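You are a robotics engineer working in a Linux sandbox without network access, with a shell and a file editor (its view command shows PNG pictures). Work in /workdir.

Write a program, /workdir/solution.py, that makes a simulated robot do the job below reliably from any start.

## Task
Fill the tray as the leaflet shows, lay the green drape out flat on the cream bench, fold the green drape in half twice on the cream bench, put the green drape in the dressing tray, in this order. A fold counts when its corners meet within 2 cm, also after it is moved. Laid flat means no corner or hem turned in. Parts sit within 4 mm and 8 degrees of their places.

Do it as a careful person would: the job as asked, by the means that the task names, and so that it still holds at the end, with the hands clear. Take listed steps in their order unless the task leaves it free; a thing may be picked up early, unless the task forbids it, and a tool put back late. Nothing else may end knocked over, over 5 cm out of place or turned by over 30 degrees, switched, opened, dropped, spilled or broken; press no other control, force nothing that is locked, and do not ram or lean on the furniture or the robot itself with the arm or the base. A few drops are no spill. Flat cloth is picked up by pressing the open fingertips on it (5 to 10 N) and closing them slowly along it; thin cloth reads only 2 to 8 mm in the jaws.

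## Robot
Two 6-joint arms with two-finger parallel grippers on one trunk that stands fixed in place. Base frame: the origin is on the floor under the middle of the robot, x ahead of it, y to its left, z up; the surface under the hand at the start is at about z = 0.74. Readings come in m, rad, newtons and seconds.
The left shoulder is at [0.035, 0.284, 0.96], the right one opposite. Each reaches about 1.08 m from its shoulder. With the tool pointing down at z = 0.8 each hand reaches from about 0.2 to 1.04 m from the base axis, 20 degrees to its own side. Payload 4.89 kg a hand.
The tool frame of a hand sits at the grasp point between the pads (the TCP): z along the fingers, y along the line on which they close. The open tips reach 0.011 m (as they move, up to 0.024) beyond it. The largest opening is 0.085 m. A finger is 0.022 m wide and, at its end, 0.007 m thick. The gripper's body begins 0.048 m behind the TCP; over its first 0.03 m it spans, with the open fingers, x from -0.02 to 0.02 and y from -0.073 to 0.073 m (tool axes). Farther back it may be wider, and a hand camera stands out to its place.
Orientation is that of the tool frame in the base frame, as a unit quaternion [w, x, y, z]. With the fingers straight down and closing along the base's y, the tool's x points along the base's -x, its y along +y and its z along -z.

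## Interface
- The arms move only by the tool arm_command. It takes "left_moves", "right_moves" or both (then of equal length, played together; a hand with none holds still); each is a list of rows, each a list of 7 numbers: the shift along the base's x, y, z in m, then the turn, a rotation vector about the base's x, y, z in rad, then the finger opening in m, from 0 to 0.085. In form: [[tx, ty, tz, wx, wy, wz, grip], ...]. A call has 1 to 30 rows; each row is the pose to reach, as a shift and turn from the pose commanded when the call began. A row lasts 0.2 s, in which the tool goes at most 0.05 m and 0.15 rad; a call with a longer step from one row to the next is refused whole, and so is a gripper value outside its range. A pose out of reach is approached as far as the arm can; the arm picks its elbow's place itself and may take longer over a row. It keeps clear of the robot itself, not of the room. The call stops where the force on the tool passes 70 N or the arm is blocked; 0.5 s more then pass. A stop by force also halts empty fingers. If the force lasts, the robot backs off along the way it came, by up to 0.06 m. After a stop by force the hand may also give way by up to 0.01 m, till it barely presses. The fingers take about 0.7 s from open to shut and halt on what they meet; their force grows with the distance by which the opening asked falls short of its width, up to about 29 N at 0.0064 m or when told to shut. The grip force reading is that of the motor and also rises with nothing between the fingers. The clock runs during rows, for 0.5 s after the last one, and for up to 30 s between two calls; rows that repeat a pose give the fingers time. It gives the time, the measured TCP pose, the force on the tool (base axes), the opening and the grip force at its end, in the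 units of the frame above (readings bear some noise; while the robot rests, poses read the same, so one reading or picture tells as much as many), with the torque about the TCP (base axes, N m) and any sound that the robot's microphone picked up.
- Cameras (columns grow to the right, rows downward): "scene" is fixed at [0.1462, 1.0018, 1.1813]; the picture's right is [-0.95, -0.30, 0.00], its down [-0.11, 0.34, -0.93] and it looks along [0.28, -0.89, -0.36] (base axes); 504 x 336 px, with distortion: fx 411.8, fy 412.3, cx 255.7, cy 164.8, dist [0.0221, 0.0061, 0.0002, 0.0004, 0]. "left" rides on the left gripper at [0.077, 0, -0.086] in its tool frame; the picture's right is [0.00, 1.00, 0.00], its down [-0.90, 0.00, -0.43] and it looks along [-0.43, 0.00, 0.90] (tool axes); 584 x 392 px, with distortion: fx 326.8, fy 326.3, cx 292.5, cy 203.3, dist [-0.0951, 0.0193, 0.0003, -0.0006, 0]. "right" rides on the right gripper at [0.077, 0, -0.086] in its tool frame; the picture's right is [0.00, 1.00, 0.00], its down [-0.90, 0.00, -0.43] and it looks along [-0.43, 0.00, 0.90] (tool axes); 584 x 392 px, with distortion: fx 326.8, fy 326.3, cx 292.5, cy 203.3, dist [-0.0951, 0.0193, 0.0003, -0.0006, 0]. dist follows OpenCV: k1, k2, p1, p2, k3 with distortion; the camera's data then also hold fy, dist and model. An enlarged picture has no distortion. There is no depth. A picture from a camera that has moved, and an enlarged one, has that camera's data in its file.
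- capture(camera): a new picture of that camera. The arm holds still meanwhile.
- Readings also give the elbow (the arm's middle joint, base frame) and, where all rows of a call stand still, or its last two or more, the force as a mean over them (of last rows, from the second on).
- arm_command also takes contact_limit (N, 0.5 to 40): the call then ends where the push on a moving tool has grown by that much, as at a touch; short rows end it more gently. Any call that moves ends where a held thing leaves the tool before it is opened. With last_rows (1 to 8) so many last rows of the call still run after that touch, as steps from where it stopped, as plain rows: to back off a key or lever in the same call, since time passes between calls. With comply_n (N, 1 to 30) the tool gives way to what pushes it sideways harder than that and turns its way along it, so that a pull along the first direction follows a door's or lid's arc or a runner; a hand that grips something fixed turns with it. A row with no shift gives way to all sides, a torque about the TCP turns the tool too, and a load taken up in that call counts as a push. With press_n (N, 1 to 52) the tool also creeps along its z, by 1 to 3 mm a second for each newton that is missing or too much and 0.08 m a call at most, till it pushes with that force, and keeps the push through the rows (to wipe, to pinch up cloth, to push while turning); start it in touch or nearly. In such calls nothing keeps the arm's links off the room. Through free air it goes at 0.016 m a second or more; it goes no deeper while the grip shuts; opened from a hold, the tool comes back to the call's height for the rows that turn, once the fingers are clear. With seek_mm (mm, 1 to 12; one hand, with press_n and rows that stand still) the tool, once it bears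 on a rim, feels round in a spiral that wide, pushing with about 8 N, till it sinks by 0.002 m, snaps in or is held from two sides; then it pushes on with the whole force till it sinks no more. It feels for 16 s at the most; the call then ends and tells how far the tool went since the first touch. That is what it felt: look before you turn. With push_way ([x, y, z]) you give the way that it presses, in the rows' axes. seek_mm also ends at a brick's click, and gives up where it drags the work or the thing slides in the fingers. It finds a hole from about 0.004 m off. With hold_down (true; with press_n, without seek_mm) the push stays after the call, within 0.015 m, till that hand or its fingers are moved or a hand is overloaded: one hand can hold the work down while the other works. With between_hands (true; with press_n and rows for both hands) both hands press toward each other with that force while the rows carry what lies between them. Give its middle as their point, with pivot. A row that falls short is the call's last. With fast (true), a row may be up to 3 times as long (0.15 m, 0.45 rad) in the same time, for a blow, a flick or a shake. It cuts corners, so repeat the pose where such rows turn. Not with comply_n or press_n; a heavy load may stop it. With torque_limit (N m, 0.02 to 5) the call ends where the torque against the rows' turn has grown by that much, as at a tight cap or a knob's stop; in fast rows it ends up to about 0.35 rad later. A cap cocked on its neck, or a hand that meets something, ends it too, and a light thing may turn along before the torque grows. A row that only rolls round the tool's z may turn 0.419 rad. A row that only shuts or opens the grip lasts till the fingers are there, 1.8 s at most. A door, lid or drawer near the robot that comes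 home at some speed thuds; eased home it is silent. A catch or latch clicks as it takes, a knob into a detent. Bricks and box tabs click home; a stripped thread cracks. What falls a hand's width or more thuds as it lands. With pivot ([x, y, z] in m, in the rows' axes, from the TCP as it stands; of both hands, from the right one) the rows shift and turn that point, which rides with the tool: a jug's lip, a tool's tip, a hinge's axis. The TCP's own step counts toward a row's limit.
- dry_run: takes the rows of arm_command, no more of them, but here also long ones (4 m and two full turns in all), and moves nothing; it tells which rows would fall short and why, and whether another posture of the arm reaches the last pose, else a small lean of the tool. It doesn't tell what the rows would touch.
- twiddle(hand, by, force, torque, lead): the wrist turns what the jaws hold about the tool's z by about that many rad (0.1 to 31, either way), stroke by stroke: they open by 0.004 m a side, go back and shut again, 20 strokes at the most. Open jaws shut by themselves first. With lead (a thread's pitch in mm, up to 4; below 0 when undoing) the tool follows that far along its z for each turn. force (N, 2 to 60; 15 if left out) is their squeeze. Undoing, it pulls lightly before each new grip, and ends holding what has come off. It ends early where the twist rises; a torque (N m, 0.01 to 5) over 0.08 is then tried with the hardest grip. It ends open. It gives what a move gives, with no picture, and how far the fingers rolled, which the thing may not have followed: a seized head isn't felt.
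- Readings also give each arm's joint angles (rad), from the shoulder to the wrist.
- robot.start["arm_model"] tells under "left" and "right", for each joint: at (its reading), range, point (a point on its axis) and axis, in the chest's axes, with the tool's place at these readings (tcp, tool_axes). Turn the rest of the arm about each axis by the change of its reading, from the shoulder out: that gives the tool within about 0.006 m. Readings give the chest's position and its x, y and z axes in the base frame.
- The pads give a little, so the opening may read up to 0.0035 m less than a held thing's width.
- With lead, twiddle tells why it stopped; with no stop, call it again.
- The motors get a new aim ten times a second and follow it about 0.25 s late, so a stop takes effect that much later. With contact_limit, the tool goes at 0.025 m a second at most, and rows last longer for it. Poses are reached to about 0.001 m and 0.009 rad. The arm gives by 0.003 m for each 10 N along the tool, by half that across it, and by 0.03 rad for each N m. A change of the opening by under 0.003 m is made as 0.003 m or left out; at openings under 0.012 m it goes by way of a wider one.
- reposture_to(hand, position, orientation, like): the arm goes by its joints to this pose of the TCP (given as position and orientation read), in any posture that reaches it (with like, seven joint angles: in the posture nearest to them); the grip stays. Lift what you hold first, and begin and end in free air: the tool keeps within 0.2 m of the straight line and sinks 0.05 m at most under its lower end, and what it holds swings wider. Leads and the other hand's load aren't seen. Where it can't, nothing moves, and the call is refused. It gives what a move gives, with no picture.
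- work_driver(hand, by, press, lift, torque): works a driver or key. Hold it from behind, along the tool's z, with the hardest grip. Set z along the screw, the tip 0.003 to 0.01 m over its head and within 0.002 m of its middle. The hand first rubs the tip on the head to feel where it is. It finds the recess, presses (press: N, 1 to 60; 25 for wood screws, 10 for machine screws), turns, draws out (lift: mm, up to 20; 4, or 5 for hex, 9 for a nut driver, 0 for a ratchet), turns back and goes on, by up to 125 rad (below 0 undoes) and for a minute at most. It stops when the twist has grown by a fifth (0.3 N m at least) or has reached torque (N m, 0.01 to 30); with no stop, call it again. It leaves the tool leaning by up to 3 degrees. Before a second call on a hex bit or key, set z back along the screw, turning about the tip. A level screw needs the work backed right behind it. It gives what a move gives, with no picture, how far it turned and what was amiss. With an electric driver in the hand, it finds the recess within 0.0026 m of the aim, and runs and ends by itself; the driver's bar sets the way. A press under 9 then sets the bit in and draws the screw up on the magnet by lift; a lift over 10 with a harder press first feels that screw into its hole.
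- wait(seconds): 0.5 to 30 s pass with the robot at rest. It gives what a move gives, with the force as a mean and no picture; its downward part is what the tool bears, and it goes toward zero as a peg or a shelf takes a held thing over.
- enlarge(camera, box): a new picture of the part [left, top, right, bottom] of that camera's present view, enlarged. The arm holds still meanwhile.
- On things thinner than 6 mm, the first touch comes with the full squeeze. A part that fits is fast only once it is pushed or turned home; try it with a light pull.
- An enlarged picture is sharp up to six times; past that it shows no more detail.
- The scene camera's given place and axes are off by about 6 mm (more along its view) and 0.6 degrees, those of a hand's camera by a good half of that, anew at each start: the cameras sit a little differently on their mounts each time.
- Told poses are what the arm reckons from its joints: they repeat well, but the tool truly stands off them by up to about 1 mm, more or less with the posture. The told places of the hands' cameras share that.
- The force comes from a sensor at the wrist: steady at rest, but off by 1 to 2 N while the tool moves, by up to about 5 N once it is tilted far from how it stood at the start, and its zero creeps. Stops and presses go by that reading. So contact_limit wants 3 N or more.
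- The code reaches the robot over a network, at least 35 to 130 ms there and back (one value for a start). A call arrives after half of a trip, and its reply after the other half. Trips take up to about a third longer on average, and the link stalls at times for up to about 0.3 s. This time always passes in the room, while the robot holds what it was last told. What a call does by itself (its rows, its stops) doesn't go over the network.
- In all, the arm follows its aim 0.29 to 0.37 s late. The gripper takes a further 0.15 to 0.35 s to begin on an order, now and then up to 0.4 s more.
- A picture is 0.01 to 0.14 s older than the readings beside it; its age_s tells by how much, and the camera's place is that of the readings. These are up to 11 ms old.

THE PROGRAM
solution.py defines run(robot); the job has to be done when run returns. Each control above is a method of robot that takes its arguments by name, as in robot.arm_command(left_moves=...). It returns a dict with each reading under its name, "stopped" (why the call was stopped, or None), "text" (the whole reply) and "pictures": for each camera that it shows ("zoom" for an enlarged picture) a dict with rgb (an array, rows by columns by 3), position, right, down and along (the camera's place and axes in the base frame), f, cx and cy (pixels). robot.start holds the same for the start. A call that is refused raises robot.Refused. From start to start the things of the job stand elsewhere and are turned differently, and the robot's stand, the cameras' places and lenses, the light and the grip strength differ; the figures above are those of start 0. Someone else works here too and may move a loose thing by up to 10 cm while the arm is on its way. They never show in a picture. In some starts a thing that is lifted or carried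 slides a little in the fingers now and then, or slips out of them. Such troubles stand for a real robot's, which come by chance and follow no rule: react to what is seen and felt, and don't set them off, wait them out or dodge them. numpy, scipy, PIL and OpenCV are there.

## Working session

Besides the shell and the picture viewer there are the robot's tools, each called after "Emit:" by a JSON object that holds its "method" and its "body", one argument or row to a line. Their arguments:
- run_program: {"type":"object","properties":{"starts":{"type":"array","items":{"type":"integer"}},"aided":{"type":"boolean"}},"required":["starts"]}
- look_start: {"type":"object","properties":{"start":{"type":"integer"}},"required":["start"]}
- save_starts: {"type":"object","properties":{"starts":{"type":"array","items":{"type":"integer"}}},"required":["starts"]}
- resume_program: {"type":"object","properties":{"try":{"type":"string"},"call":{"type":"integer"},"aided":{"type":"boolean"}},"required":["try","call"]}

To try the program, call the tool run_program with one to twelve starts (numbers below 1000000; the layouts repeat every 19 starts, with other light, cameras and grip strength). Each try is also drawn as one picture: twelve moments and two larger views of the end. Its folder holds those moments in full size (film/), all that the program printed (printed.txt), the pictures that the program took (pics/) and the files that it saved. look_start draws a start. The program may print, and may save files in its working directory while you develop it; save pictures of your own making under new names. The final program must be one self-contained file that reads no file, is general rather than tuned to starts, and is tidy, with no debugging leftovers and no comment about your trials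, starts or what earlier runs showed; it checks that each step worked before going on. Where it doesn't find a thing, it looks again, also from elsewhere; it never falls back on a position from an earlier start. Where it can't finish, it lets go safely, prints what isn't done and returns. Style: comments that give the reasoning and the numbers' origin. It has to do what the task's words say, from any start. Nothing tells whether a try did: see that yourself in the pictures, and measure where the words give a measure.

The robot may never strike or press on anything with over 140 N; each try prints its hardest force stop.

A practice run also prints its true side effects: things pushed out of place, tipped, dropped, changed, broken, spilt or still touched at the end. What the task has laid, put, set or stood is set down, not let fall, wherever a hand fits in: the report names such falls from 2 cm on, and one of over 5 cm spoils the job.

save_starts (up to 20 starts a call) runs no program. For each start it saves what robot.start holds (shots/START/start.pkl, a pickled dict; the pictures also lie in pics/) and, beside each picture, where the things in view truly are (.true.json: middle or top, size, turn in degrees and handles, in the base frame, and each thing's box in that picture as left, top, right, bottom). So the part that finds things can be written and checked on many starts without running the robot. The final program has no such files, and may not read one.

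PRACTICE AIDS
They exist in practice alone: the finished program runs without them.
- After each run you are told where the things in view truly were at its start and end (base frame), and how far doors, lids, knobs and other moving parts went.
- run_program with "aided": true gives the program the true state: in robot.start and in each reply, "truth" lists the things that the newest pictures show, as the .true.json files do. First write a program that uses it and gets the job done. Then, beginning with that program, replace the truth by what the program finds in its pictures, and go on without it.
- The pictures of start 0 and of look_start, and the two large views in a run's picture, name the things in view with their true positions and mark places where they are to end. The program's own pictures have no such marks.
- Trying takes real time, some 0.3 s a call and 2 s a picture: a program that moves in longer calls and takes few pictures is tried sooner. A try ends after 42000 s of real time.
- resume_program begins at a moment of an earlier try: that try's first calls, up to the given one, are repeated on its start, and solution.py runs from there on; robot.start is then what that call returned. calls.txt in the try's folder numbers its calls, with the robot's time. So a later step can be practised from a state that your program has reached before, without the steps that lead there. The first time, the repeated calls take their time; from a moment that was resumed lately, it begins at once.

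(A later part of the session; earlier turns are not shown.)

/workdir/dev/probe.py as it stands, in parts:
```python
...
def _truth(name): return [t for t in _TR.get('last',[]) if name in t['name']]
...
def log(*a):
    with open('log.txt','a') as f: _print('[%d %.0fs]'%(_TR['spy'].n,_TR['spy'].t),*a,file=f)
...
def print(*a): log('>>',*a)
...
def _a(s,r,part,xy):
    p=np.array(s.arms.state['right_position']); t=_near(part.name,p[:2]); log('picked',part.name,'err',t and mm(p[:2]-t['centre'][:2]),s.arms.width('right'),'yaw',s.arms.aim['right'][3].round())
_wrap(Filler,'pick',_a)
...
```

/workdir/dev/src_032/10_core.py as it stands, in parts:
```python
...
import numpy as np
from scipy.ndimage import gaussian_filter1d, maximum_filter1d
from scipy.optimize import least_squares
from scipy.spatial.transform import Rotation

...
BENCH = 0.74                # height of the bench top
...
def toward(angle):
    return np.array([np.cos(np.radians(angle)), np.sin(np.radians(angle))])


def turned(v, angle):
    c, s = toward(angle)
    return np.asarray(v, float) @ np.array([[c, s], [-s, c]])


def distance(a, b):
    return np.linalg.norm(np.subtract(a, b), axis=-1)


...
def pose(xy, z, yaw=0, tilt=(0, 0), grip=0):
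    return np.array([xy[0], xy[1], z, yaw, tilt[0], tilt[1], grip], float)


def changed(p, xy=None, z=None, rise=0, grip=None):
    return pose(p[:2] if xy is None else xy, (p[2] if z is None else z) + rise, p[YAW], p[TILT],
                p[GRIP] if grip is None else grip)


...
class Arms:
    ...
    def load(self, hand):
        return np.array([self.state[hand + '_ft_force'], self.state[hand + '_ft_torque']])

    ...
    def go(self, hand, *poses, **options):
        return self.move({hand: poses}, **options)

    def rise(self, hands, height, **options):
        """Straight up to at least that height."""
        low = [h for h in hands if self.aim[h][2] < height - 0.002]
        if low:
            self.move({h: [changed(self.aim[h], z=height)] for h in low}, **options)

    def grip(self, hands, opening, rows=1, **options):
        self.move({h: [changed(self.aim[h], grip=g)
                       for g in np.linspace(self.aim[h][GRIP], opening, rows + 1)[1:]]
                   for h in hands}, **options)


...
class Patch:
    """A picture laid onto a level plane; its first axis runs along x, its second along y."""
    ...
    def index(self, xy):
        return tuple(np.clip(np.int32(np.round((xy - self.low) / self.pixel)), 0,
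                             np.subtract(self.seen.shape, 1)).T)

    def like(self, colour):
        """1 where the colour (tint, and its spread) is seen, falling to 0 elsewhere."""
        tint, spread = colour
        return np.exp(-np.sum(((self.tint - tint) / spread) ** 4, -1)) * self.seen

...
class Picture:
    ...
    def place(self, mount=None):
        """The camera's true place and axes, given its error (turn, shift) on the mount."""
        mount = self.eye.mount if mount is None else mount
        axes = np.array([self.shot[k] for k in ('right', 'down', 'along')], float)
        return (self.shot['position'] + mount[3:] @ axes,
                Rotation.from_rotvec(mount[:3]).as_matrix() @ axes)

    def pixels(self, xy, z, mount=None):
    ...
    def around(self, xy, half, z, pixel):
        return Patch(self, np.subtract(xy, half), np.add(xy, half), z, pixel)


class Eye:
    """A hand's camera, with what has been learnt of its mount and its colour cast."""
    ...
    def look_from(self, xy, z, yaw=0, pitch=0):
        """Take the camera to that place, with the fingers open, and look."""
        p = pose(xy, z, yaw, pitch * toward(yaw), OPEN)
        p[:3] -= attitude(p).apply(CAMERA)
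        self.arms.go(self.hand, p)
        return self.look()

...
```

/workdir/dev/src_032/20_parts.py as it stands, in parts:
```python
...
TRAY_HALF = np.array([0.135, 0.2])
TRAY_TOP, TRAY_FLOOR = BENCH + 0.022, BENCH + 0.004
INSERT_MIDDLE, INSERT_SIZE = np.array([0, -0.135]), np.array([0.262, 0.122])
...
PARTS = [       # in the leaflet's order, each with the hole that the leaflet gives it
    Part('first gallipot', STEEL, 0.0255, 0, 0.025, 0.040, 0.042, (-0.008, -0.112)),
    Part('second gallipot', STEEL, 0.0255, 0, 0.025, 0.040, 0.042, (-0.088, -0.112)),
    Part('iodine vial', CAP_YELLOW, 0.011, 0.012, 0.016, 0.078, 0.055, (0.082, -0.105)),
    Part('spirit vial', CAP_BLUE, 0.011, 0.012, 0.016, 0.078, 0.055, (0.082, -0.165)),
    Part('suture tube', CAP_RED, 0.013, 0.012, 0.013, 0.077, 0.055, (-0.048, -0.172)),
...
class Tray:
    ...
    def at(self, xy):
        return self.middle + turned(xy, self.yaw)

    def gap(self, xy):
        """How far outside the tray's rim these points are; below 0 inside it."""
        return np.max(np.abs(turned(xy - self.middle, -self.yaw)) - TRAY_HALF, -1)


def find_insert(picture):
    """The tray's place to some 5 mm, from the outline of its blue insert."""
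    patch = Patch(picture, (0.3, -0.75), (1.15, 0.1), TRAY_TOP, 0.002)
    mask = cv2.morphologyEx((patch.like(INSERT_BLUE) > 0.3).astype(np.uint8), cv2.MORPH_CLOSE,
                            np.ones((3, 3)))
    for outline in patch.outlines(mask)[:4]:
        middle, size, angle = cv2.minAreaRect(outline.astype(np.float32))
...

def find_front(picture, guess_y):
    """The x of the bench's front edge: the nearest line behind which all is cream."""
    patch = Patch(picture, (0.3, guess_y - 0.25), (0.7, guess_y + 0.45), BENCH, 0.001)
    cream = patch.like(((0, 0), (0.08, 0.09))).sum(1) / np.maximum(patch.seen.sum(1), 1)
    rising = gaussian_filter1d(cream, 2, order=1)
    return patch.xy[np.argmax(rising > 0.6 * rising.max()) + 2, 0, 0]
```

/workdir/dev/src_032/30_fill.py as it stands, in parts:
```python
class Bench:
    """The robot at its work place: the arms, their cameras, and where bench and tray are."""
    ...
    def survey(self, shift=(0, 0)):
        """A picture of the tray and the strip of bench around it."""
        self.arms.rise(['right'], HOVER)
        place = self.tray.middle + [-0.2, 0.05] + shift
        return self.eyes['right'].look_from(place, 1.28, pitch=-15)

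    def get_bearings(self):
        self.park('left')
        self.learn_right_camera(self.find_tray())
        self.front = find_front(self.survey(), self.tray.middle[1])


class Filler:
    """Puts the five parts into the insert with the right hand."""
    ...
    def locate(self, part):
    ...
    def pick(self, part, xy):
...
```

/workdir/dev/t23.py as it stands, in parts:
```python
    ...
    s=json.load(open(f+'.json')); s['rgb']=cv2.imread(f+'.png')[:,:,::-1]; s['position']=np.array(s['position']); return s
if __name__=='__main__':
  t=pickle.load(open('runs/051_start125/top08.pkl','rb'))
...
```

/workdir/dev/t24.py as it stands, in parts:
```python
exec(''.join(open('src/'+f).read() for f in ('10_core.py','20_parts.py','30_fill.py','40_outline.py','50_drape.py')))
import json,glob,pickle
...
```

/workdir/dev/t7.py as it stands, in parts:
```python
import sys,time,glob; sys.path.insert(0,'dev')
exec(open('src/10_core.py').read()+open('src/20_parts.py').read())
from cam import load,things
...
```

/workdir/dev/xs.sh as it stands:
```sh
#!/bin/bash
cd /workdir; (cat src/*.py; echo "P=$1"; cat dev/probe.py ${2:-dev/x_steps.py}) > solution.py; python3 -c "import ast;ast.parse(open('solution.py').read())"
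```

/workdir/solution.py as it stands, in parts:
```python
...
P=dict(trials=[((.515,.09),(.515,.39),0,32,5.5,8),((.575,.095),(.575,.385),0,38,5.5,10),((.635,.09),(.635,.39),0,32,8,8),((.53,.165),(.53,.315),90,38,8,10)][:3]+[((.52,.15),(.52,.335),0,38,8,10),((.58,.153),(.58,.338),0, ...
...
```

View /workdir/out/a.png

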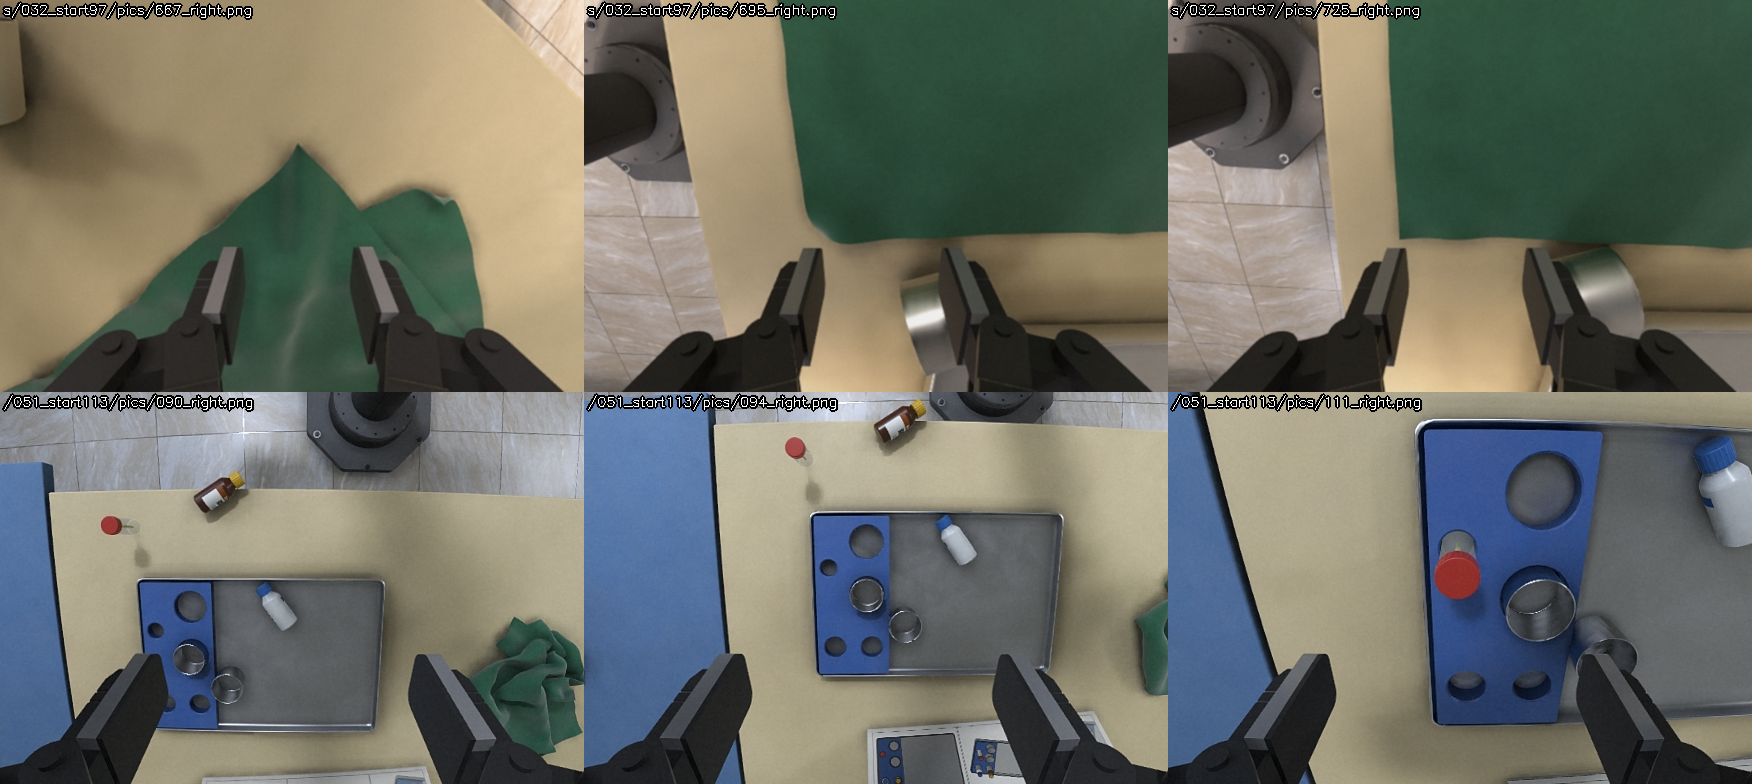

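```bash
cd /workdir; cat > dev/x_drop.py <<'EOF'

def _run(robot):
    import pickle
    bench=Bench(robot); bench.get_bearings(); F=Filler(bench); a=bench.arms; eye=bench.eyes['right']
    rng=np.random.default_rng(int(abs(robot.start['right_position'][0])*1e5)); out=[]
    for part in PARTS:
      try:
        before=bench.survey(); T0=[t for t in _TR['last'] if 'centre' in t]
        home=F.locate(part); F.pick(part,home); hole=bench.tray.at(part.hole)
        s=a.aim['right']; t=rng.uniform(.1,.8); xy=home+(hole-home)*t+rng.normal(0,.02,2)+[0,.02]; yaw=rng.uniform(-100,120); z=TRAY_TOP+.02+part.grasp
        xy[0]=max(xy[0],bench.front+.09)
        p=pose(xy,z,yaw,-rng.uniform(35,60)*toward(yaw))
        a.go('right',changed(s,z=.9),changed(p,z=.9),p); a.grip(['right'],.07); a.rise(['right'],.92)
        after=bench.survey(); key=part.name.split()[1 if 'pot' in part.name else 0]
        T=[t for t in _truth(key) if all(distance(t['centre'],o['centre'])>.005 for o in T0 if key in o['name'])]
        if not T: log('lost',part.name); continue
        t=T[0]; c=np.array(t['centre'][:2]); log('fell',part.name,t)
        views=[eye.look_from(c+rng.normal(0,.008,2),BENCH+.28,0,-15).shot]
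        if 'pot' in part.name:
            for yaw in (-120,-60,0,60,120):
                try: views.append(eye.look_from(c-.1*toward(yaw),BENCH+.21,yaw,0).shot)
                except Snag as e: log(e)
        out.append(dict(part=part.name,before=before.shot,after=after.shot,views=views,truth=t,home=home,mount=eye.mount,tint=eye.bench_tint,tray=(bench.tray.middle,bench.tray.yaw),front=bench.front))
        pickle.dump(out,open('drops.pkl','wb'))
      except Snag as e: log('snag',part.name,e); a.grip(['right'],.07)
EOF
dev/xs.sh "{}" dev/x_drop.py
```

```text
(no output)
```

Emit:
{"method": "run_program", "body": {
  "starts": [130,131,132,133,134,135,136,137],
  "aided": true
}}

```text
start 130: the program ran to its end; ended at 159 s after 102 calls; force stops 0; side effects: none; picture: runs/064_start130/film.png
truly, at the start (base frame, m): steel gallipot middle [0.604, 0.097, 0.76], turned 107.0 degrees; steel gallipot middle [0.539, -0.127, 0.76], turned 37.0 degrees; small iodine vial middle [0.591, -0.233, 0.779], turned 74.0 degrees; small spirit vial middle [0.593, -0.327, 0.779], turned 146.0 degrees; capped suture tube middle [0.558, -0.425, 0.778], turned 32.0 degrees; green drape middle [0.795, 0.28, 0.759], its own corners [[0.767, 0.299, 0.741], [0.683, 0.207, 0.741], [0.845, 0.278, 0.741], [0.877, 0.404, 0.741]], 25% lying open; cream bench top [0.873, 0.021, 0.74], turned -90.0 degrees; dressing tray top [0.773, -0.164, 0.744], turned -90.0 degrees; dressing tray middle [0.773, -0.224, 0.751], turned -90.0 degrees
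truly, at the end (base frame, m): steel gallipot middle [0.688, -0.145, 0.764], turned 73.0 degrees; steel gallipot middle [0.609, -0.218, 0.769], turned 134.0 degrees; small iodine vial middle [0.529, -0.286, 0.756], turned -68.0 degrees; small spirit vial middle [0.609, -0.269, 0.763], turned 113.0 degrees; capped suture tube middle [0.648, -0.328, 0.775], turned 180.0 degrees; green drape middle [0.795, 0.28, 0.759], its own corners [[0.767, 0.299, 0.741], [0.683, 0.207, 0.741], [0.845, 0.278, 0.741], [0.877, 0.404, 0.741]], 25% lying open; cream bench top [0.873, 0.021, 0.74], turned -90.0 degrees; dressing tray top [0.773, -0.164, 0.744], turned -90.0 degrees; dressing tray middle [0.773, -0.224, 0.751], turned -90.0 degrees; leaflet middle [1.063, -0.261, 0.873], turned -91.0 degrees

start 131: the program ran to its end; ended at 167 s after 108 calls; force stops 0; side effects: none; picture: runs/064_start131/film.png
truly, at the start (base frame, m): steel gallipot middle [0.552, 0.171, 0.76], turned -110.0 degrees; steel gallipot middle [0.459, -0.171, 0.76], turned 11.0 degrees; small iodine vial middle [0.475, 0.172, 0.779], turned -68.0 degrees; small spirit vial middle [0.5, -0.247, 0.779], turned 64.0 degrees; capped suture tube middle [0.483, -0.379, 0.778], turned -42.0 degrees; green drape middle [0.646, 0.365, 0.759], its own corners [[0.615, 0.372, 0.741], [0.579, 0.252, 0.742], [0.694, 0.397, 0.741], [0.658, 0.511, 0.741]], 24% lying open; cream bench top [0.773, 0.121, 0.74], turned -90.0 degrees; dressing tray top [0.673, -0.064, 0.744], turned -90.0 degrees; dressing tray middle [0.673, -0.124, 0.751], turned -90.0 degrees; leaflet middle [0.957, -0.068, 0.873], turned -98.0 degrees
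truly, at the end (base frame, m): steel gallipot middle [0.586, -0.081, 0.769], turned 95.0 degrees; steel gallipot middle [0.459, -0.171, 0.76], turned 11.0 degrees; small iodine vial middle [0.704, -0.045, 0.76], turned -154.0 degrees; small spirit vial middle [0.514, -0.269, 0.765], turned 88.0 degrees; capped suture tube middle [0.518, -0.333, 0.753], turned -124.0 degrees; green drape middle [0.646, 0.365, 0.759], its own corners [[0.615, 0.372, 0.741], [0.579, 0.252, 0.742], [0.694, 0.397, 0.741], [0.658, 0.511, 0.741]], 24% lying open; cream bench top [0.773, 0.121, 0.74], turned -90.0 degrees; dressing tray top [0.673, -0.064, 0.744], turned -90.0 degrees; dressing tray middle [0.673, -0.124, 0.751], turned -90.0 degrees

start 132: the program ran to its end; ended at 166 s after 110 calls; force stops 0; side effects: dt spirit on the floor; dt tube on the floor; picture: runs/064_start132/film.png
truly, at the start (base frame, m): steel gallipot middle [0.48, -0.016, 0.76], turned 55.0 degrees; steel gallipot middle [0.481, -0.232, 0.76], turned -99.0 degrees; small iodine vial middle [0.424, -0.434, 0.779], turned 113.0 degrees; small spirit vial middle [0.465, -0.313, 0.779], turned 127.0 degrees; capped suture tube middle [0.457, -0.531, 0.778], turned 26.0 degrees; green drape middle [0.729, 0.156, 0.757], its own corners [[0.701, 0.182, 0.741], [0.603, 0.114, 0.741], [0.78, 0.139, 0.741], [0.832, 0.289, 0.747]], 30% lying open; cream bench top [0.773, -0.079, 0.74], turned -90.0 degrees; dressing tray top [0.673, -0.264, 0.744], turned -90.0 degrees; dressing tray middle [0.673, -0.324, 0.751], turned -90.0 degrees
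truly, at the end (base frame, m): steel gallipot middle [0.499, -0.096, 0.76], turned 26.0 degrees; steel gallipot middle [0.567, -0.318, 0.764], turned -125.0 degrees; small iodine vial middle [0.779, -0.292, 0.76], turned 22.0 degrees; small spirit vial middle [0.111, -0.361, 0.016], turned 74.0 degrees; green drape middle [0.729, 0.156, 0.757], its own corners [[0.701, 0.182, 0.741], [0.603, 0.114, 0.741], [0.78, 0.139, 0.741], [0.832, 0.289, 0.747]], 30% lying open; cream bench top [0.773, -0.079, 0.74], turned -90.0 degrees; dressing tray top [0.673, -0.264, 0.744], turned -90.0 degrees; folded teal scrub top middle [0.628, 0.756, 0.769], turned -89.0 degrees; folded teal scrub top middle [0.624, 0.746, 0.749], turned -91.0 degrees

start 133: the program ran to its end; ended at 172 s after 108 calls; force stops 0; side effects: none; picture: runs/064_start133/film.png
truly, at the start (base frame, m): steel gallipot middle [0.43, -0.166, 0.76], turned 42.0 degrees; steel gallipot middle [0.464, -0.307, 0.76], turned -86.0 degrees; small iodine vial middle [0.644, -0.008, 0.779], turned -84.0 degrees; small spirit vial middle [0.484, -0.41, 0.779], turned 13.0 degrees; capped suture tube middle [0.469, -0.565, 0.778], turned -139.0 degrees; green drape middle [0.643, 0.197, 0.761], its own corners [[0.613, 0.203, 0.741], [0.556, 0.103, 0.741], [0.687, 0.202, 0.741], [0.689, 0.344, 0.741]], 22% lying open; cream bench top [0.773, -0.079, 0.74], turned -90.0 degrees; dressing tray top [0.673, -0.264, 0.744], turned -90.0 degrees; dressing tray middle [0.673, -0.324, 0.751], turned -90.0 degrees; leaflet middle [0.931, -0.386, 0.873], turned -88.0 degrees
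truly, at the end (base frame, m): steel gallipot middle [0.583, -0.248, 0.769], turned -91.0 degrees; steel gallipot middle [0.595, -0.341, 0.764], turned -80.0 degrees; small iodine vial middle [0.708, -0.299, 0.76], turned 4.0 degrees; small spirit vial middle [0.607, -0.408, 0.778], turned -171.0 degrees; capped suture tube middle [0.546, -0.617, 0.753], turned -159.0 degrees; green drape middle [0.643, 0.197, 0.761], its own corners [[0.613, 0.203, 0.741], [0.556, 0.103, 0.741], [0.687, 0.202, 0.741], [0.689, 0.344, 0.741]], 22% lying open; cream bench top [0.773, -0.079, 0.74], turned -90.0 degrees; dressing tray top [0.673, -0.264, 0.744], turned -90.0 degrees; dressing tray middle [0.673, -0.324, 0.751], turned -90.0 degrees; folded teal scrub top middle [0.628, 0.756, 0.769], turned -89.0 degrees; folded teal scrub top middle [0.624, 0.746, 0.749], turned -91.0 degrees; leaflet middle [0.931, -0.386, 0.873], turned -88.0 degrees; small syringe barrel middle [0.788, -0.996, 0.781], turned -90.0 degrees

start 134: the program ran to its end; ended at 164 s after 108 calls; force stops 0; side effects: none; picture: runs/064_start134/film.png
truly, at the start (base frame, m): steel gallipot middle [0.472, -0.16, 0.76], turned 6.0 degrees; steel gallipot middle [0.632, -0.009, 0.76], turned 158.0 degrees; small iodine vial middle [0.533, -0.578, 0.779], turned 17.0 degrees; small spirit vial middle [0.481, -0.363, 0.779], turned 121.0 degrees; capped suture tube middle [0.463, -0.49, 0.778], turned -35.0 degrees; green drape middle [0.678, 0.186, 0.757], its own corners [[0.643, 0.194, 0.741], [0.578, 0.095, 0.741], [0.752, 0.19, 0.741], [0.732, 0.348, 0.741]], 30% lying open; cream bench top [0.773, -0.079, 0.74], turned -90.0 degrees; dressing tray top [0.673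, -0.264, 0.744], turned -90.0 degrees; dressing tray middle [0.673, -0.324, 0.751], turned -90.0 degrees
truly, at the end (base frame, m): steel gallipot middle [0.566, -0.25, 0.771], turned -12.0 degrees; steel gallipot middle [0.589, -0.311, 0.764], turned -138.0 degrees; small iodine vial middle [0.624, -0.642, 0.756], turned 101.0 degrees; small spirit vial middle [0.66, -0.198, 0.76], turned 93.0 degrees; capped suture tube middle [0.583, -0.488, 0.775], turned -128.0 degrees; green drape middle [0.678, 0.186, 0.757], its own corners [[0.643, 0.194, 0.741], [0.578, 0.095, 0.741], [0.752, 0.19, 0.741], [0.732, 0.348, 0.741]], 30% lying open; cream bench top [0.773, -0.079, 0.74], turned -90.0 degrees; dressing tray top [0.673, -0.264, 0.744], turned -90.0 degrees; dressing tray middle [0.673, -0.324, 0.751], turned -90.0 degrees; folded teal scrub top middle [0.628, 0.756, 0.769], turned -89.0 degrees; folded teal scrub top middle [0.624, 0.746, 0.749], turned -91.0 degrees; leaflet middle [0.988, -0.344, 0.873], turned -90.0 degrees

start 135: the program ran to its end; ended at 174 s after 108 calls; force stops 0; side effects: none; picture: runs/064_start135/film.png
truly, at the start (base frame, m): steel gallipot middle [0.68, 0.095, 0.76], turned 127.0 degrees; steel gallipot middle [0.565, -0.074, 0.76], turned 168.0 degrees; small iodine vial middle [0.527, -0.28, 0.779], turned 64.0 degrees; small spirit vial middle [0.542, -0.404, 0.779], turned -23.0 degrees; capped suture tube middle [0.663, -0.488, 0.778], turned 147.0 degrees; green drape middle [0.737, 0.256, 0.76], its own corners [[0.711, 0.276, 0.741], [0.632, 0.181, 0.741], [0.799, 0.254, 0.743], [0.828, 0.37, 0.741]], 24% lying open; cream bench top [0.873, 0.021, 0.74], turned -90.0 degrees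; dressing tray top [0.773, -0.164, 0.744], turned -90.0 degrees; dressing tray middle [0.773, -0.224, 0.751], turned -90.0 degrees
truly, at the end (base frame, m): steel gallipot middle [0.686, 0.004, 0.76], turned 86.0 degrees; steel gallipot middle [0.553, -0.044, 0.765], turned 50.0 degrees; small spirit vial middle [0.682, -0.349, 0.772], turned -18.0 degrees; capped suture tube middle [0.691, -0.628, 0.753], turned -110.0 degrees; green drape middle [0.737, 0.256, 0.76], its own corners [[0.711, 0.276, 0.741], [0.632, 0.181, 0.741], [0.799, 0.254, 0.743], [0.828, 0.37, 0.741]], 24% lying open; cream bench top [0.873, 0.021, 0.74], turned -90.0 degrees; dressing tray top [0.773, -0.164, 0.744], turned -90.0 degrees; small syringe barrel middle [0.888, -0.896, 0.781], turned -90.0 degrees; dressing tray middle [0.773, -0.224, 0.751], turned -90.0 degrees; needle block middle [0.773, -0.966, 0.762], turned -90.0 degrees; barrel block middle [0.888, -0.946, 0.757], turned -90.0 degrees

start 136: the program ran to its end; ended at 161 s after 108 calls; force stops 0; side effects: none; picture: runs/064_start136/film.png
truly, at the start (base frame, m): steel gallipot middle [0.468, -0.236, 0.76], turned 76.0 degrees; steel gallipot middle [0.518, 0.091, 0.76], turned -18.0 degrees; small iodine vial middle [0.459, -0.097, 0.779], turned -156.0 degrees; small spirit vial middle [0.445, -0.309, 0.779], turned -91.0 degrees; capped suture tube middle [0.445, -0.388, 0.778], turned 128.0 degrees; green drape middle [0.756, 0.19, 0.758], its own corners [[0.719, 0.195, 0.741], [0.669, 0.096, 0.741], [0.821, 0.205, 0.744], [0.828, 0.334, 0.749]], 24% lying open; cream bench top [0.773, -0.029, 0.74], turned -90.0 degrees; dressing tray top [0.673, -0.214, 0.744],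 turned -90.0 degrees; dressing tray middle [0.673, -0.274, 0.751], turned -90.0 degrees
truly, at the end (base frame, m): steel gallipot middle [0.407, -0.227, 0.764], turned 89.0 degrees; steel gallipot middle [0.573, -0.148, 0.764], turned 20.0 degrees; small iodine vial middle [0.499, -0.114, 0.756], turned -147.0 degrees; small spirit vial middle [0.589, -0.369, 0.774], turned -140.0 degrees; capped suture tube middle [0.444, -0.254, 0.753], turned -44.0 degrees; green drape middle [0.756, 0.19, 0.758], its own corners [[0.719, 0.195, 0.741], [0.669, 0.096, 0.741], [0.821, 0.205, 0.744], [0.828, 0.334, 0.749]], 24% lying open; cream bench top [0.773, -0.029, 0.74], turned -90.0 degrees; dressing tray top [0.673, -0.214, 0.744], turned -90.0 degrees; dressing tray middle [0.673, -0.274, 0.751], turned -90.0 degrees; folded teal scrub top middle [0.628, 0.806, 0.769], turned -89.0 degrees; folded teal scrub top middle [0.624, 0.796, 0.749], turned -91.0 degrees

start 137: the program ran to its end; ended at 174 s after 108 calls; force stops 0; side effects: none; picture: runs/064_start137/film.png
truly, at the start (base frame, m): steel gallipot middle [0.552, -0.019, 0.76], turned 27.0 degrees; steel gallipot middle [0.549, -0.13, 0.76], turned 39.0 degrees; small iodine vial middle [0.543, -0.228, 0.779], turned -91.0 degrees; small spirit vial middle [0.565, -0.431, 0.779], turned -17.0 degrees; capped suture tube middle [0.56, -0.342, 0.778], turned 144.0 degrees; green drape middle [0.774, 0.222, 0.759], its own corners [[0.735, 0.242, 0.741], [0.684, 0.124, 0.741], [0.834, 0.23, 0.741], [0.824, 0.37, 0.741]], 26% lying open; cream bench top [0.873, 0.021, 0.74], turned -90.0 degrees; dressing tray top [0.773, -0.164, 0.744], turned -90.0 degrees; dressing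 tray middle [0.773, -0.224, 0.751], turned -90.0 degrees
truly, at the end (base frame, m): steel gallipot middle [0.73, 0.102, 0.765], turned 36.0 degrees; steel gallipot middle [0.612, -0.342, 0.764], turned 112.0 degrees; small iodine vial middle [0.551, -0.142, 0.756], turned -61.0 degrees; capped suture tube middle [0.803, -0.042, 0.757], turned 87.0 degrees; green drape middle [0.774, 0.222, 0.759], its own corners [[0.735, 0.242, 0.741], [0.684, 0.124, 0.741], [0.834, 0.23, 0.741], [0.824, 0.37, 0.741]], 26% lying open; cream bench top [0.873, 0.021, 0.74], turned -90.0 degrees; dressing tray top [0.773, -0.164, 0.744], turned -90.0 degrees; leaflet middle [1.053, -0.257, 0.873], turned -97.0 degrees; dressing tray middle [0.773, -0.224, 0.751], turned -90.0 degrees
```

```bash
cd /workdir; cat > dev/t25.py <<'EOF'
exec(''.join(open('src/'+f).read() for f in ('10_core.py','20_parts.py')))
import glob,pickle
def drops():
    for f in sorted(glob.glob('runs/064*/drops.pkl')):
        for d in pickle.load(open(f,'rb')):
            e=Eye(None,'right'); e.mount=d['mount']; e.bench_tint=d['tint']; d['pic']=lambda s,e=e:Picture(e,s,.085); d['id']=f[14:17]+' '+d['part'][:6]; d['P']=[p for p in PARTS if p.name==d['part']][0]; d['T']=Tray(*d['tray'])
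            if d['truth']['centre'][2]>.7: yield d
def grid(T,n,f='out/a.png'):
    T=T+[T[0]*0]*(-len(T)%n); cv2.imwrite(f,np.vstack([np.hstack(T[i:i+n]) for i in range(0,len(T),n)]))
if __name__=='__main__':
  T=[];U=[]
  for d in drops():
    c=d['truth']['centre']; im=d['pic'](d['views'][0]).around(c[:2],.07,c[2],.0007).rgb[::-1,::-1,::-1].astype(np.uint8).copy()[:200,:200]
    cv2.putText(im,'%s t%d y%d'%(d['id'],d['truth']['tilt'],d['truth']['yaw']),(2,12),0,.42,(0,0,255)); T.append(im)
    if 'pot' in d['part'] and d['truth']['tilt']>45:
        for v in (d['views'][1:]+d['views'][:1]*5)[:5]:
            p=d['pic'](v); u,w=p.pixels(np.array(c[:2]),c[2]).astype(int); U.append(cv2.resize(v['rgb'][w-60:w+60,u-60:u+60,::-1],(180,180)))
  grid(T,9); grid(U,10,'out/b.png')
EOF
python3 dev/t25.py
```

```text
(no output)
```

View /workdir/out/a.png

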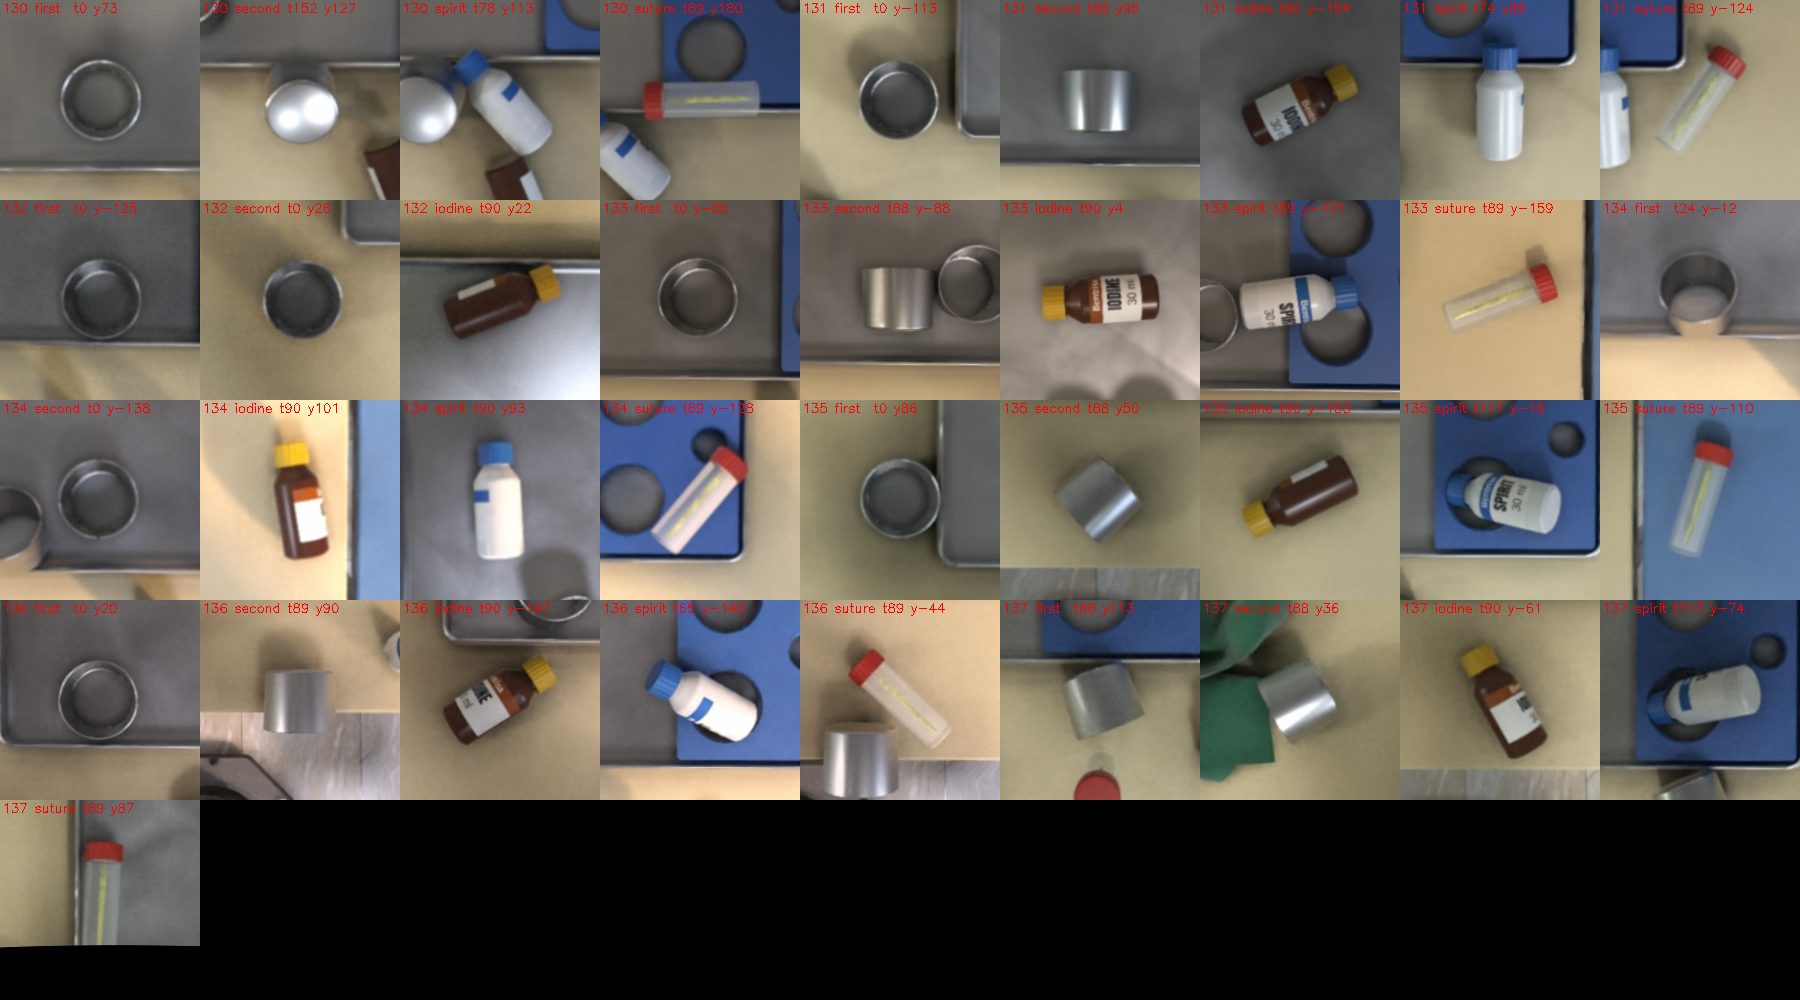

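View /workdir/out/b.png

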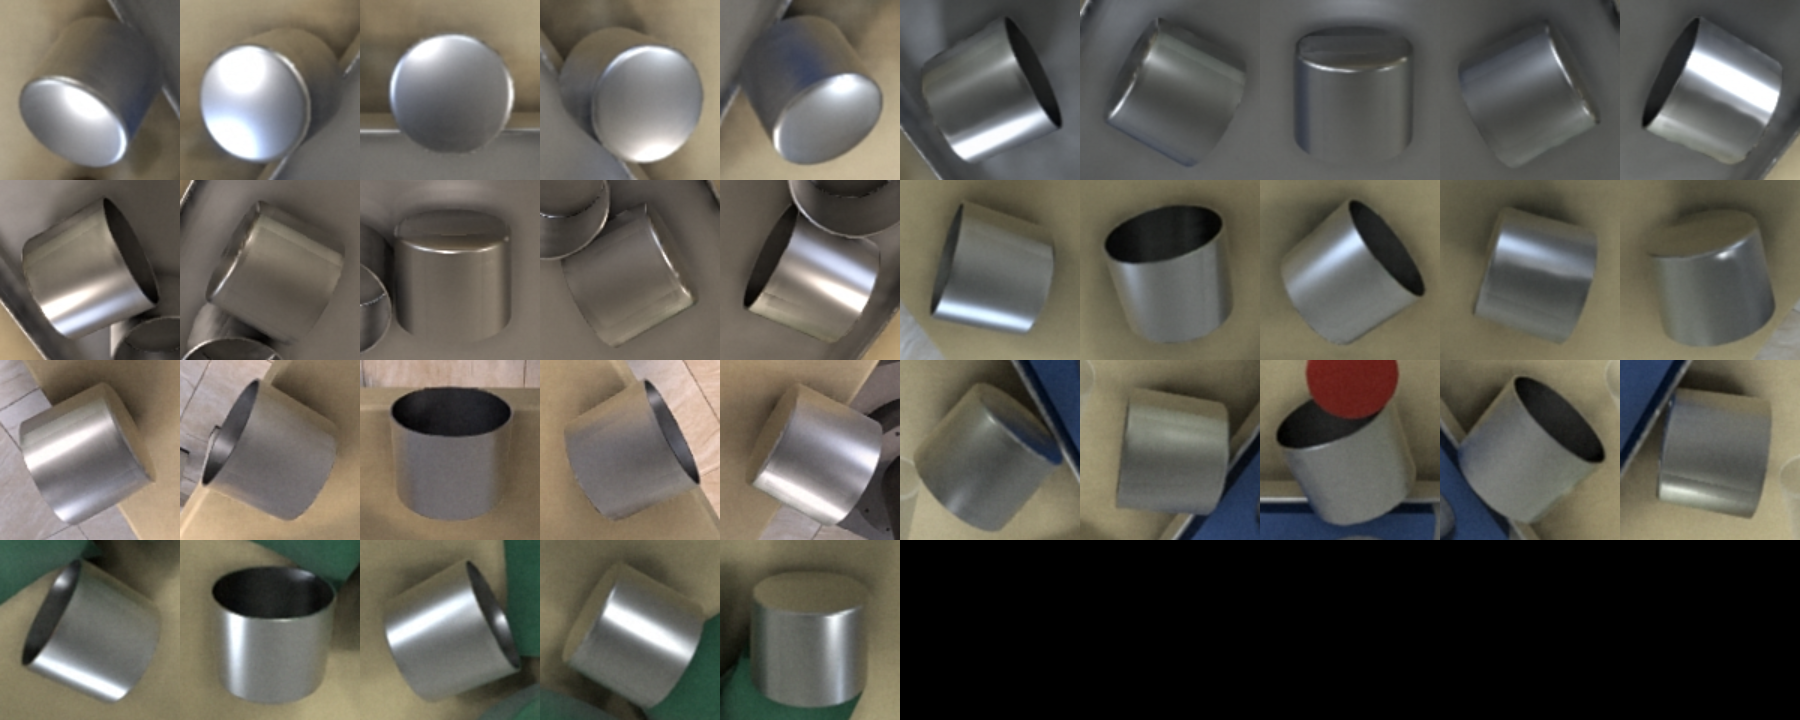

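```bash
cd /workdir; cp -r src dev/src_063; python3 - <<'EOF'
s=open('src/20_parts.py').read()
s=s.replace('''        return np.max(np.abs(turned(xy - self.middle, -self.yaw)) - TRAY_HALF, -1)
''','''        return np.max(np.abs(turned(xy - self.middle, -self.yaw)) - TRAY_HALF, -1)

    def ground(self, xy):
        """The height of what a thing at that place rests on."""
        if self.gap(xy) > 0:
            return BENCH
        on_insert = turned(xy - self.middle, -self.yaw)[1] < INSERT_MIDDLE[1] + INSERT_SIZE[1] / 2
        return TRAY_TOP if on_insert else TRAY_FLOOR
''')
s=s.replace('''def find_front(''','''def edges(image, faint):
    """Edges as complex numbers of twice their angle, so that light and dark count alike.

    Their size goes from 0 to 1 as the step for each pixel passes `faint`."""
    image = np.atleast_3d(image).astype(np.float32)
    slope = [gaussian_filter(image, (1, 1, 0), order) for order in ((1, 0, 0), (0, 1, 0))]
    field = np.mean((slope[0] + 1j * slope[1]) ** 2, -1)
    return field / (np.abs(field) + faint ** 2)


def find_stray(picture, part, low, high, ground, pixel):
    """Places between those corners that look like the part, upright or on its side, best first.

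    It may lie on steel, so its outline is matched, and the colour only of a cap. Each place is
    (match from 0 to 1, middle, heading from its top to its foot or None if it stands)."""
    reach = np.arange(-round(0.05 / pixel), round(0.05 / pixel) + 1) * pixel
    grid, found = np.stack(np.meshgrid(reach, reach, indexing='ij'), -1), []
    for z, headings in ((part.height, [None]), (part.radius, range(0, 360, 6))):
        patch = Patch(picture, low, high, ground + z, pixel)
        seen = cv2.erode(patch.seen.astype(np.uint8), np.ones((7, 7)))
        field, colour = edges(np.log(patch.rgb + 4), 0.012) * seen, patch.like(part.colour)
        scores = []
        for to_foot in headings:
            if to_foot is None:
                shape = cap = distance(grid, 0) < part.top_radius
            else:
                along, aside = np.moveaxis(turned(grid, -to_foot) + [part.height / 2, 0], -1, 0)
                # A vial reaches its full width two cap depths under its top.
                width = np.interp(along, [1.4 * part.top_depth, 2 * part.top_depth],
                                  [part.top_radius, part.radius])
                shape = (along > 0) & (along < part.height) & (np.abs(aside) < width)
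                cap = shape & (along < part.top_depth)
            rim = np.conj(edges(shape, 0.3))
            score = fftconvolve(field, rim[::-1, ::-1], 'same').real / np.abs(rim).sum()
            if part.top_depth:
                score = (score + cv2.filter2D(colour, -1, cap / cap.sum())) / 2
            scores.append(score)
        best, which = np.max(scores, 0), np.argmax(scores, 0)
        peaks = np.argwhere((best > 0.4) & (best == maximum_filter(best, len(reach) // 2)))
        found += [(best[i, j], patch.xy[i, j], headings[which[i, j]]) for i, j in peaks]
    return sorted(found, key=lambda place: -place[0])


def find_front(''')
open('src/20_parts.py','w').write(s)
s=open('src/10_core.py').read()
s=s.replace("from scipy.ndimage import gaussian_filter1d, maximum_filter1d\n","from scipy.ndimage import gaussian_filter, gaussian_filter1d, maximum_filter, maximum_filter1d\n").replace("from scipy.spatial","from scipy.signal import fftconvolve\nfrom scipy.spatial")
open('src/10_core.py','w').write(s)
EOF
cat > dev/t26.py <<'EOF'
exec(open('dev/t25.py').read().split("if __name__")[0])
import time
T=[]
for d in drops():
    c=np.array(d['truth']['centre']); tr=d['T']; P=d['P']; t0=time.time()
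    F=find_stray(d['pic'](d['after']),P,(d['front']-.04,tr.middle[1]-.42),(d['front']+.42,tr.middle[1]+.6),BENCH,.002); t1=time.time()-t0
    rank=[i for i,f in enumerate(F) if distance(f[1],c[:2])<.025]
    g=tr.ground(c[:2]); pic=d['pic'](d['views'][0]); G=find_stray(pic,P,c[:2]-.08,c[:2]+.08,g,.001)
    f=lambda L:[(round(float(s),2),int(distance(xy,c[:2])*1000),h) for s,xy,h in L[:4]]
    print(d['id'],'tilt',d['truth']['tilt'],'rank',rank[:1],f(F),'| close',f(G)[:3],'%.1fs'%t1)
    p=pic.around(c[:2],.07,c[2],.0007); im=p.rgb[...,::-1].astype(np.uint8).copy()[:200,:200].copy()
    if G:
        s,xy,h=G[0]; q=lambda v:tuple(int(k) for k in p.index(v)[::-1]); cv2.circle(im,q(xy),3,(0,255,0),-1)
        if h is not None: cv2.line(im,q(xy),q(xy+toward(h)*P.height/2),(0,255,0),1)
    im=im[::-1,::-1].copy(); cv2.putText(im,d['id']+(' %.2f'%G[0][0] if G else ''),(2,12),0,.42,(0,0,255)); T.append(im)
grid(T,9)
EOF
python3 dev/t26.py
```

```text
130 first  tilt 0 rank [3] [(0.94, 185, None), (0.73, 150, None), (0.63, 150, 84), (0.62, 5, None)] | close [(0.79, 2, None), (0.52, 3, 114)] 0.4s
130 second tilt 152 rank [1] [(0.95, 127, None), (0.66, 10, None), (0.62, 84, 108), (0.62, 105, None)] | close [(0.5, 10, None), (0.49, 8, 0), (0.41, 76, 90)] 0.3s
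130 spirit tilt 78 rank [0] [(0.78, 3, 222), (0.64, 46, None), (0.64, 110, 198), (0.64, 232, 342)] | close [(0.81, 0, 222), (0.62, 49, None), (0.6, 85, 264)] 0.7s
130 suture tilt 89 rank [0] [(0.79, 8, 270), (0.57, 56, 108), (0.48, 40, 348), (0.45, 177, None)] | close [(0.77, 1, 270), (0.54, 66, 84), (0.44, 28, None)] 0.8s
131 first  tilt 0 rank [2] [(0.94, 350, None), (0.84, 307, None), (0.81, 2, None), (0.63, 354, 120)] | close [(0.87, 1, None), (0.51, 3, 30), (0.4, 63, 270)] 0.3s
131 second tilt 88 rank [2] [(0.94, 151, None), (0.86, 157, None), (0.69, 0, 90), (0.63, 154, 120)] | close [(0.72, 1, 90), (0.58, 2, None)] 0.3s
131 iodine tilt 90 rank [0] [(0.52, 0, 114), (0.48, 35, None), (0.46, 250, None), (0.43, 287, None)] | close [(0.64, 2, 114), (0.43, 24, None), (0.43, 64, 294)] 0.7s
131 spirit tilt 74 rank [0] [(0.76, 7, 180), (0.7, 49, 84), (0.68, 92, None), (0.65, 86, 162)] | close [(0.76, 2, 180), (0.69, 49, 264), (0.66, 30, None)] 0.8s
131 suture tilt 89 rank [0] [(0.52, 2, 144), (0.48, 106, None), (0.42, 128, None), (0.42, 173, None)] | close [(0.69, 1, 144), (0.43, 66, 324)] 0.8s
132 first  tilt 0 rank [10] [(0.95, 104, None), (0.82, 325, None), (0.66, 134, None), (0.64, 438, 66)] | close [(0.77, 2, None), (0.51, 44, 270), (0.5, 3, 108)] 0.4s
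132 second tilt 0 rank [1] [(0.95, 346, None), (0.9, 2, None), (0.64, 371, None), (0.62, 244, 66)] | close [(0.87, 0, None), (0.53, 2, 78), (0.41, 82, 0)] 0.3s
132 iodine tilt 90 rank [0] [(0.77, 5, 108), (0.56, 67, 258), (0.47, 312, None), (0.46, 251, None)] | close [(0.8, 0, 108), (0.6, 66, 288), (0.46, 25, None)] 0.7s
133 first  tilt 0 rank [4] [(0.95, 90, None), (0.84, 243, None), (0.61, 91, 108), (0.59, 106, None)] | close [(0.76, 3, None), (0.49, 5, 138)] 0.3s
133 second tilt 88 rank [1] [(0.95, 139, None), (0.79, 3, 90), (0.6, 140, 90), (0.59, 5, None)] | close [(0.75, 2, 90), (0.73, 50, None), (0.57, 7, None)] 0.3s
133 iodine tilt 90 rank [0] [(0.6, 5, 276), (0.5, 41, None), (0.46, 248, None), (0.44, 200, None)] | close [(0.73, 1, 276), (0.48, 65, 90), (0.42, 23, None)] 0.7s
133 spirit tilt 89 rank [0] [(0.78, 11, 102), (0.66, 52, 30), (0.65, 156, 354), (0.65, 122, 354)] | close [(0.77, 1, 96), (0.63, 62, 96), (0.59, 60, 210)] 0.7s
133 suture tilt 89 rank [0] [(0.53, 6, 108), (0.47, 15, None), (0.43, 155, None), (0.42, 227, None)] | close [(0.69, 1, 108), (0.48, 64, 288)] 0.8s
134 first  tilt 24 rank [1] [(0.96, 181, None), (0.75, 15, None), (0.69, 17, 0), (0.61, 183, 108)] | close [(0.67, 11, None), (0.4, 12, 156)] 0.3s
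134 second tilt 0 rank [4] [(0.95, 121, None), (0.74, 63, None), (0.65, 63, 0), (0.63, 122, 90)] | close [(0.74, 3, None), (0.49, 9, 114), (0.47, 61, None)] 0.3s
134 iodine tilt 90 rank [0] [(0.69, 6, 198), (0.47, 48, None), (0.46, 316, None), (0.46, 61, 348)] | close [(0.78, 0, 192), (0.54, 64, 12), (0.53, 22, None)] 0.7s
134 spirit tilt 90 rank [0] [(0.77, 5, 186), (0.67, 312, 0), (0.66, 264, 90), (0.66, 248, 90)] | close [(0.83, 1, 186), (0.57, 65, 6), (0.56, 25, None)] 0.8s
134 suture tilt 89 rank [0] [(0.6, 17, 138)] | close [(0.79, 1, 138), (0.49, 66, 324), (0.46, 61, None)] 0.7s
135 first  tilt 0 rank [3] [(0.95, 334, None), (0.77, 142, None), (0.64, 317, None), (0.62, 4, None)] | close [(0.83, 1, None), (0.54, 3, 132)] 0.3s
135 second tilt 88 rank [5] [(0.95, 312, None), (0.64, 146, None), (0.63, 229, None), (0.61, 318, 120)] | close [(0.69, 4, 42), (0.62, 4, None)] 0.4s
135 iodine tilt 90 rank [0] [(0.64, 1, 294), (0.42, 178, None), (0.42, 251, None), (0.41, 180, None)] | close [(0.69, 3, 300), (0.45, 18, None), (0.41, 65, 120)] 0.8s
135 spirit tilt 117 rank [0] [(0.75, 4, 264), (0.68, 48, 90), (0.65, 28, 258), (0.64, 186, 0)] | close [(0.83, 1, 258), (0.62, 55, 0), (0.61, 44, 90)] 0.8s
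135 suture tilt 89 rank [0] [(0.58, 1, 162), (0.45, 342, None), (0.44, 320, None)] | close [(0.8, 1, 162), (0.52, 65, 348), (0.46, 33, None)] 0.7s
136 first  tilt 0 rank [11] [(0.95, 235, None), (0.84, 135, None), (0.66, 247, None), (0.66, 120, None)] | close [(0.77, 1, None), (0.48, 8, 18), (0.46, 47, 90)] 0.3s
136 second tilt 89 rank [7] [(0.94, 228, None), (0.66, 139, None), (0.64, 290, None), (0.62, 142, 162)] | close [(0.55, 8, 90), (0.43, 54, 90), (0.42, 57, 0)] 0.4s
136 iodine tilt 90 rank [0] [(0.67, 1, 120), (0.55, 64, 306), (0.54, 40, None), (0.47, 202, None)] | close [(0.7, 1, 120), (0.52, 65, 312)] 0.7s
136 spirit tilt 65 rank [0] [(0.84, 8, 234), (0.67, 145, 6), (0.65, 50, 336), (0.63, 30, 162)] | close [(0.86, 4, 240), (0.59, 62, None), (0.56, 71, 150)] 0.7s
136 suture tilt 89 rank [0] [(0.7, 1, 228), (0.5, 66, 42), (0.44, 234, None), (0.44, 39, None)] | close [(0.73, 1, 228), (0.59, 65, 48)] 0.8s
137 first  tilt 88 rank [5] [(0.94, 69, None), (0.75, 685, 132), (0.74, 330, None), (0.61, 143, None)] | close [(0.59, 69, None), (0.55, 3, 108), (0.48, 5, None)] 0.3s
137 second tilt 88 rank [3] [(0.94, 435, None), (0.73, 227, 132), (0.68, 462, 18), (0.66, 10, 24)] | close [(0.64, 4, 24), (0.49, 7, None), (0.43, 47, None)] 0.3s
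137 iodine tilt 90 rank [0] [(0.72, 1, 210), (0.58, 31, None), (0.45, 199, None), (0.44, 280, None)] | close [(0.77, 2, 210), (0.51, 27, None), (0.48, 63, 30)] 0.8s
137 spirit tilt 117 rank [0] [(0.78, 0, 288), (0.72, 31, 102), (0.72, 30, 270), (0.67, 145, 342)] | close [(0.82, 1, 282), (0.68, 29, 270), (0.57, 28, None)] 0.8s
137 suture tilt 89 rank [0] [(0.7, 8, 174), (0.55, 72, 6), (0.43, 271, None)] | close [(0.77, 2, 174), (0.62, 67, 0)] 0.8s
```

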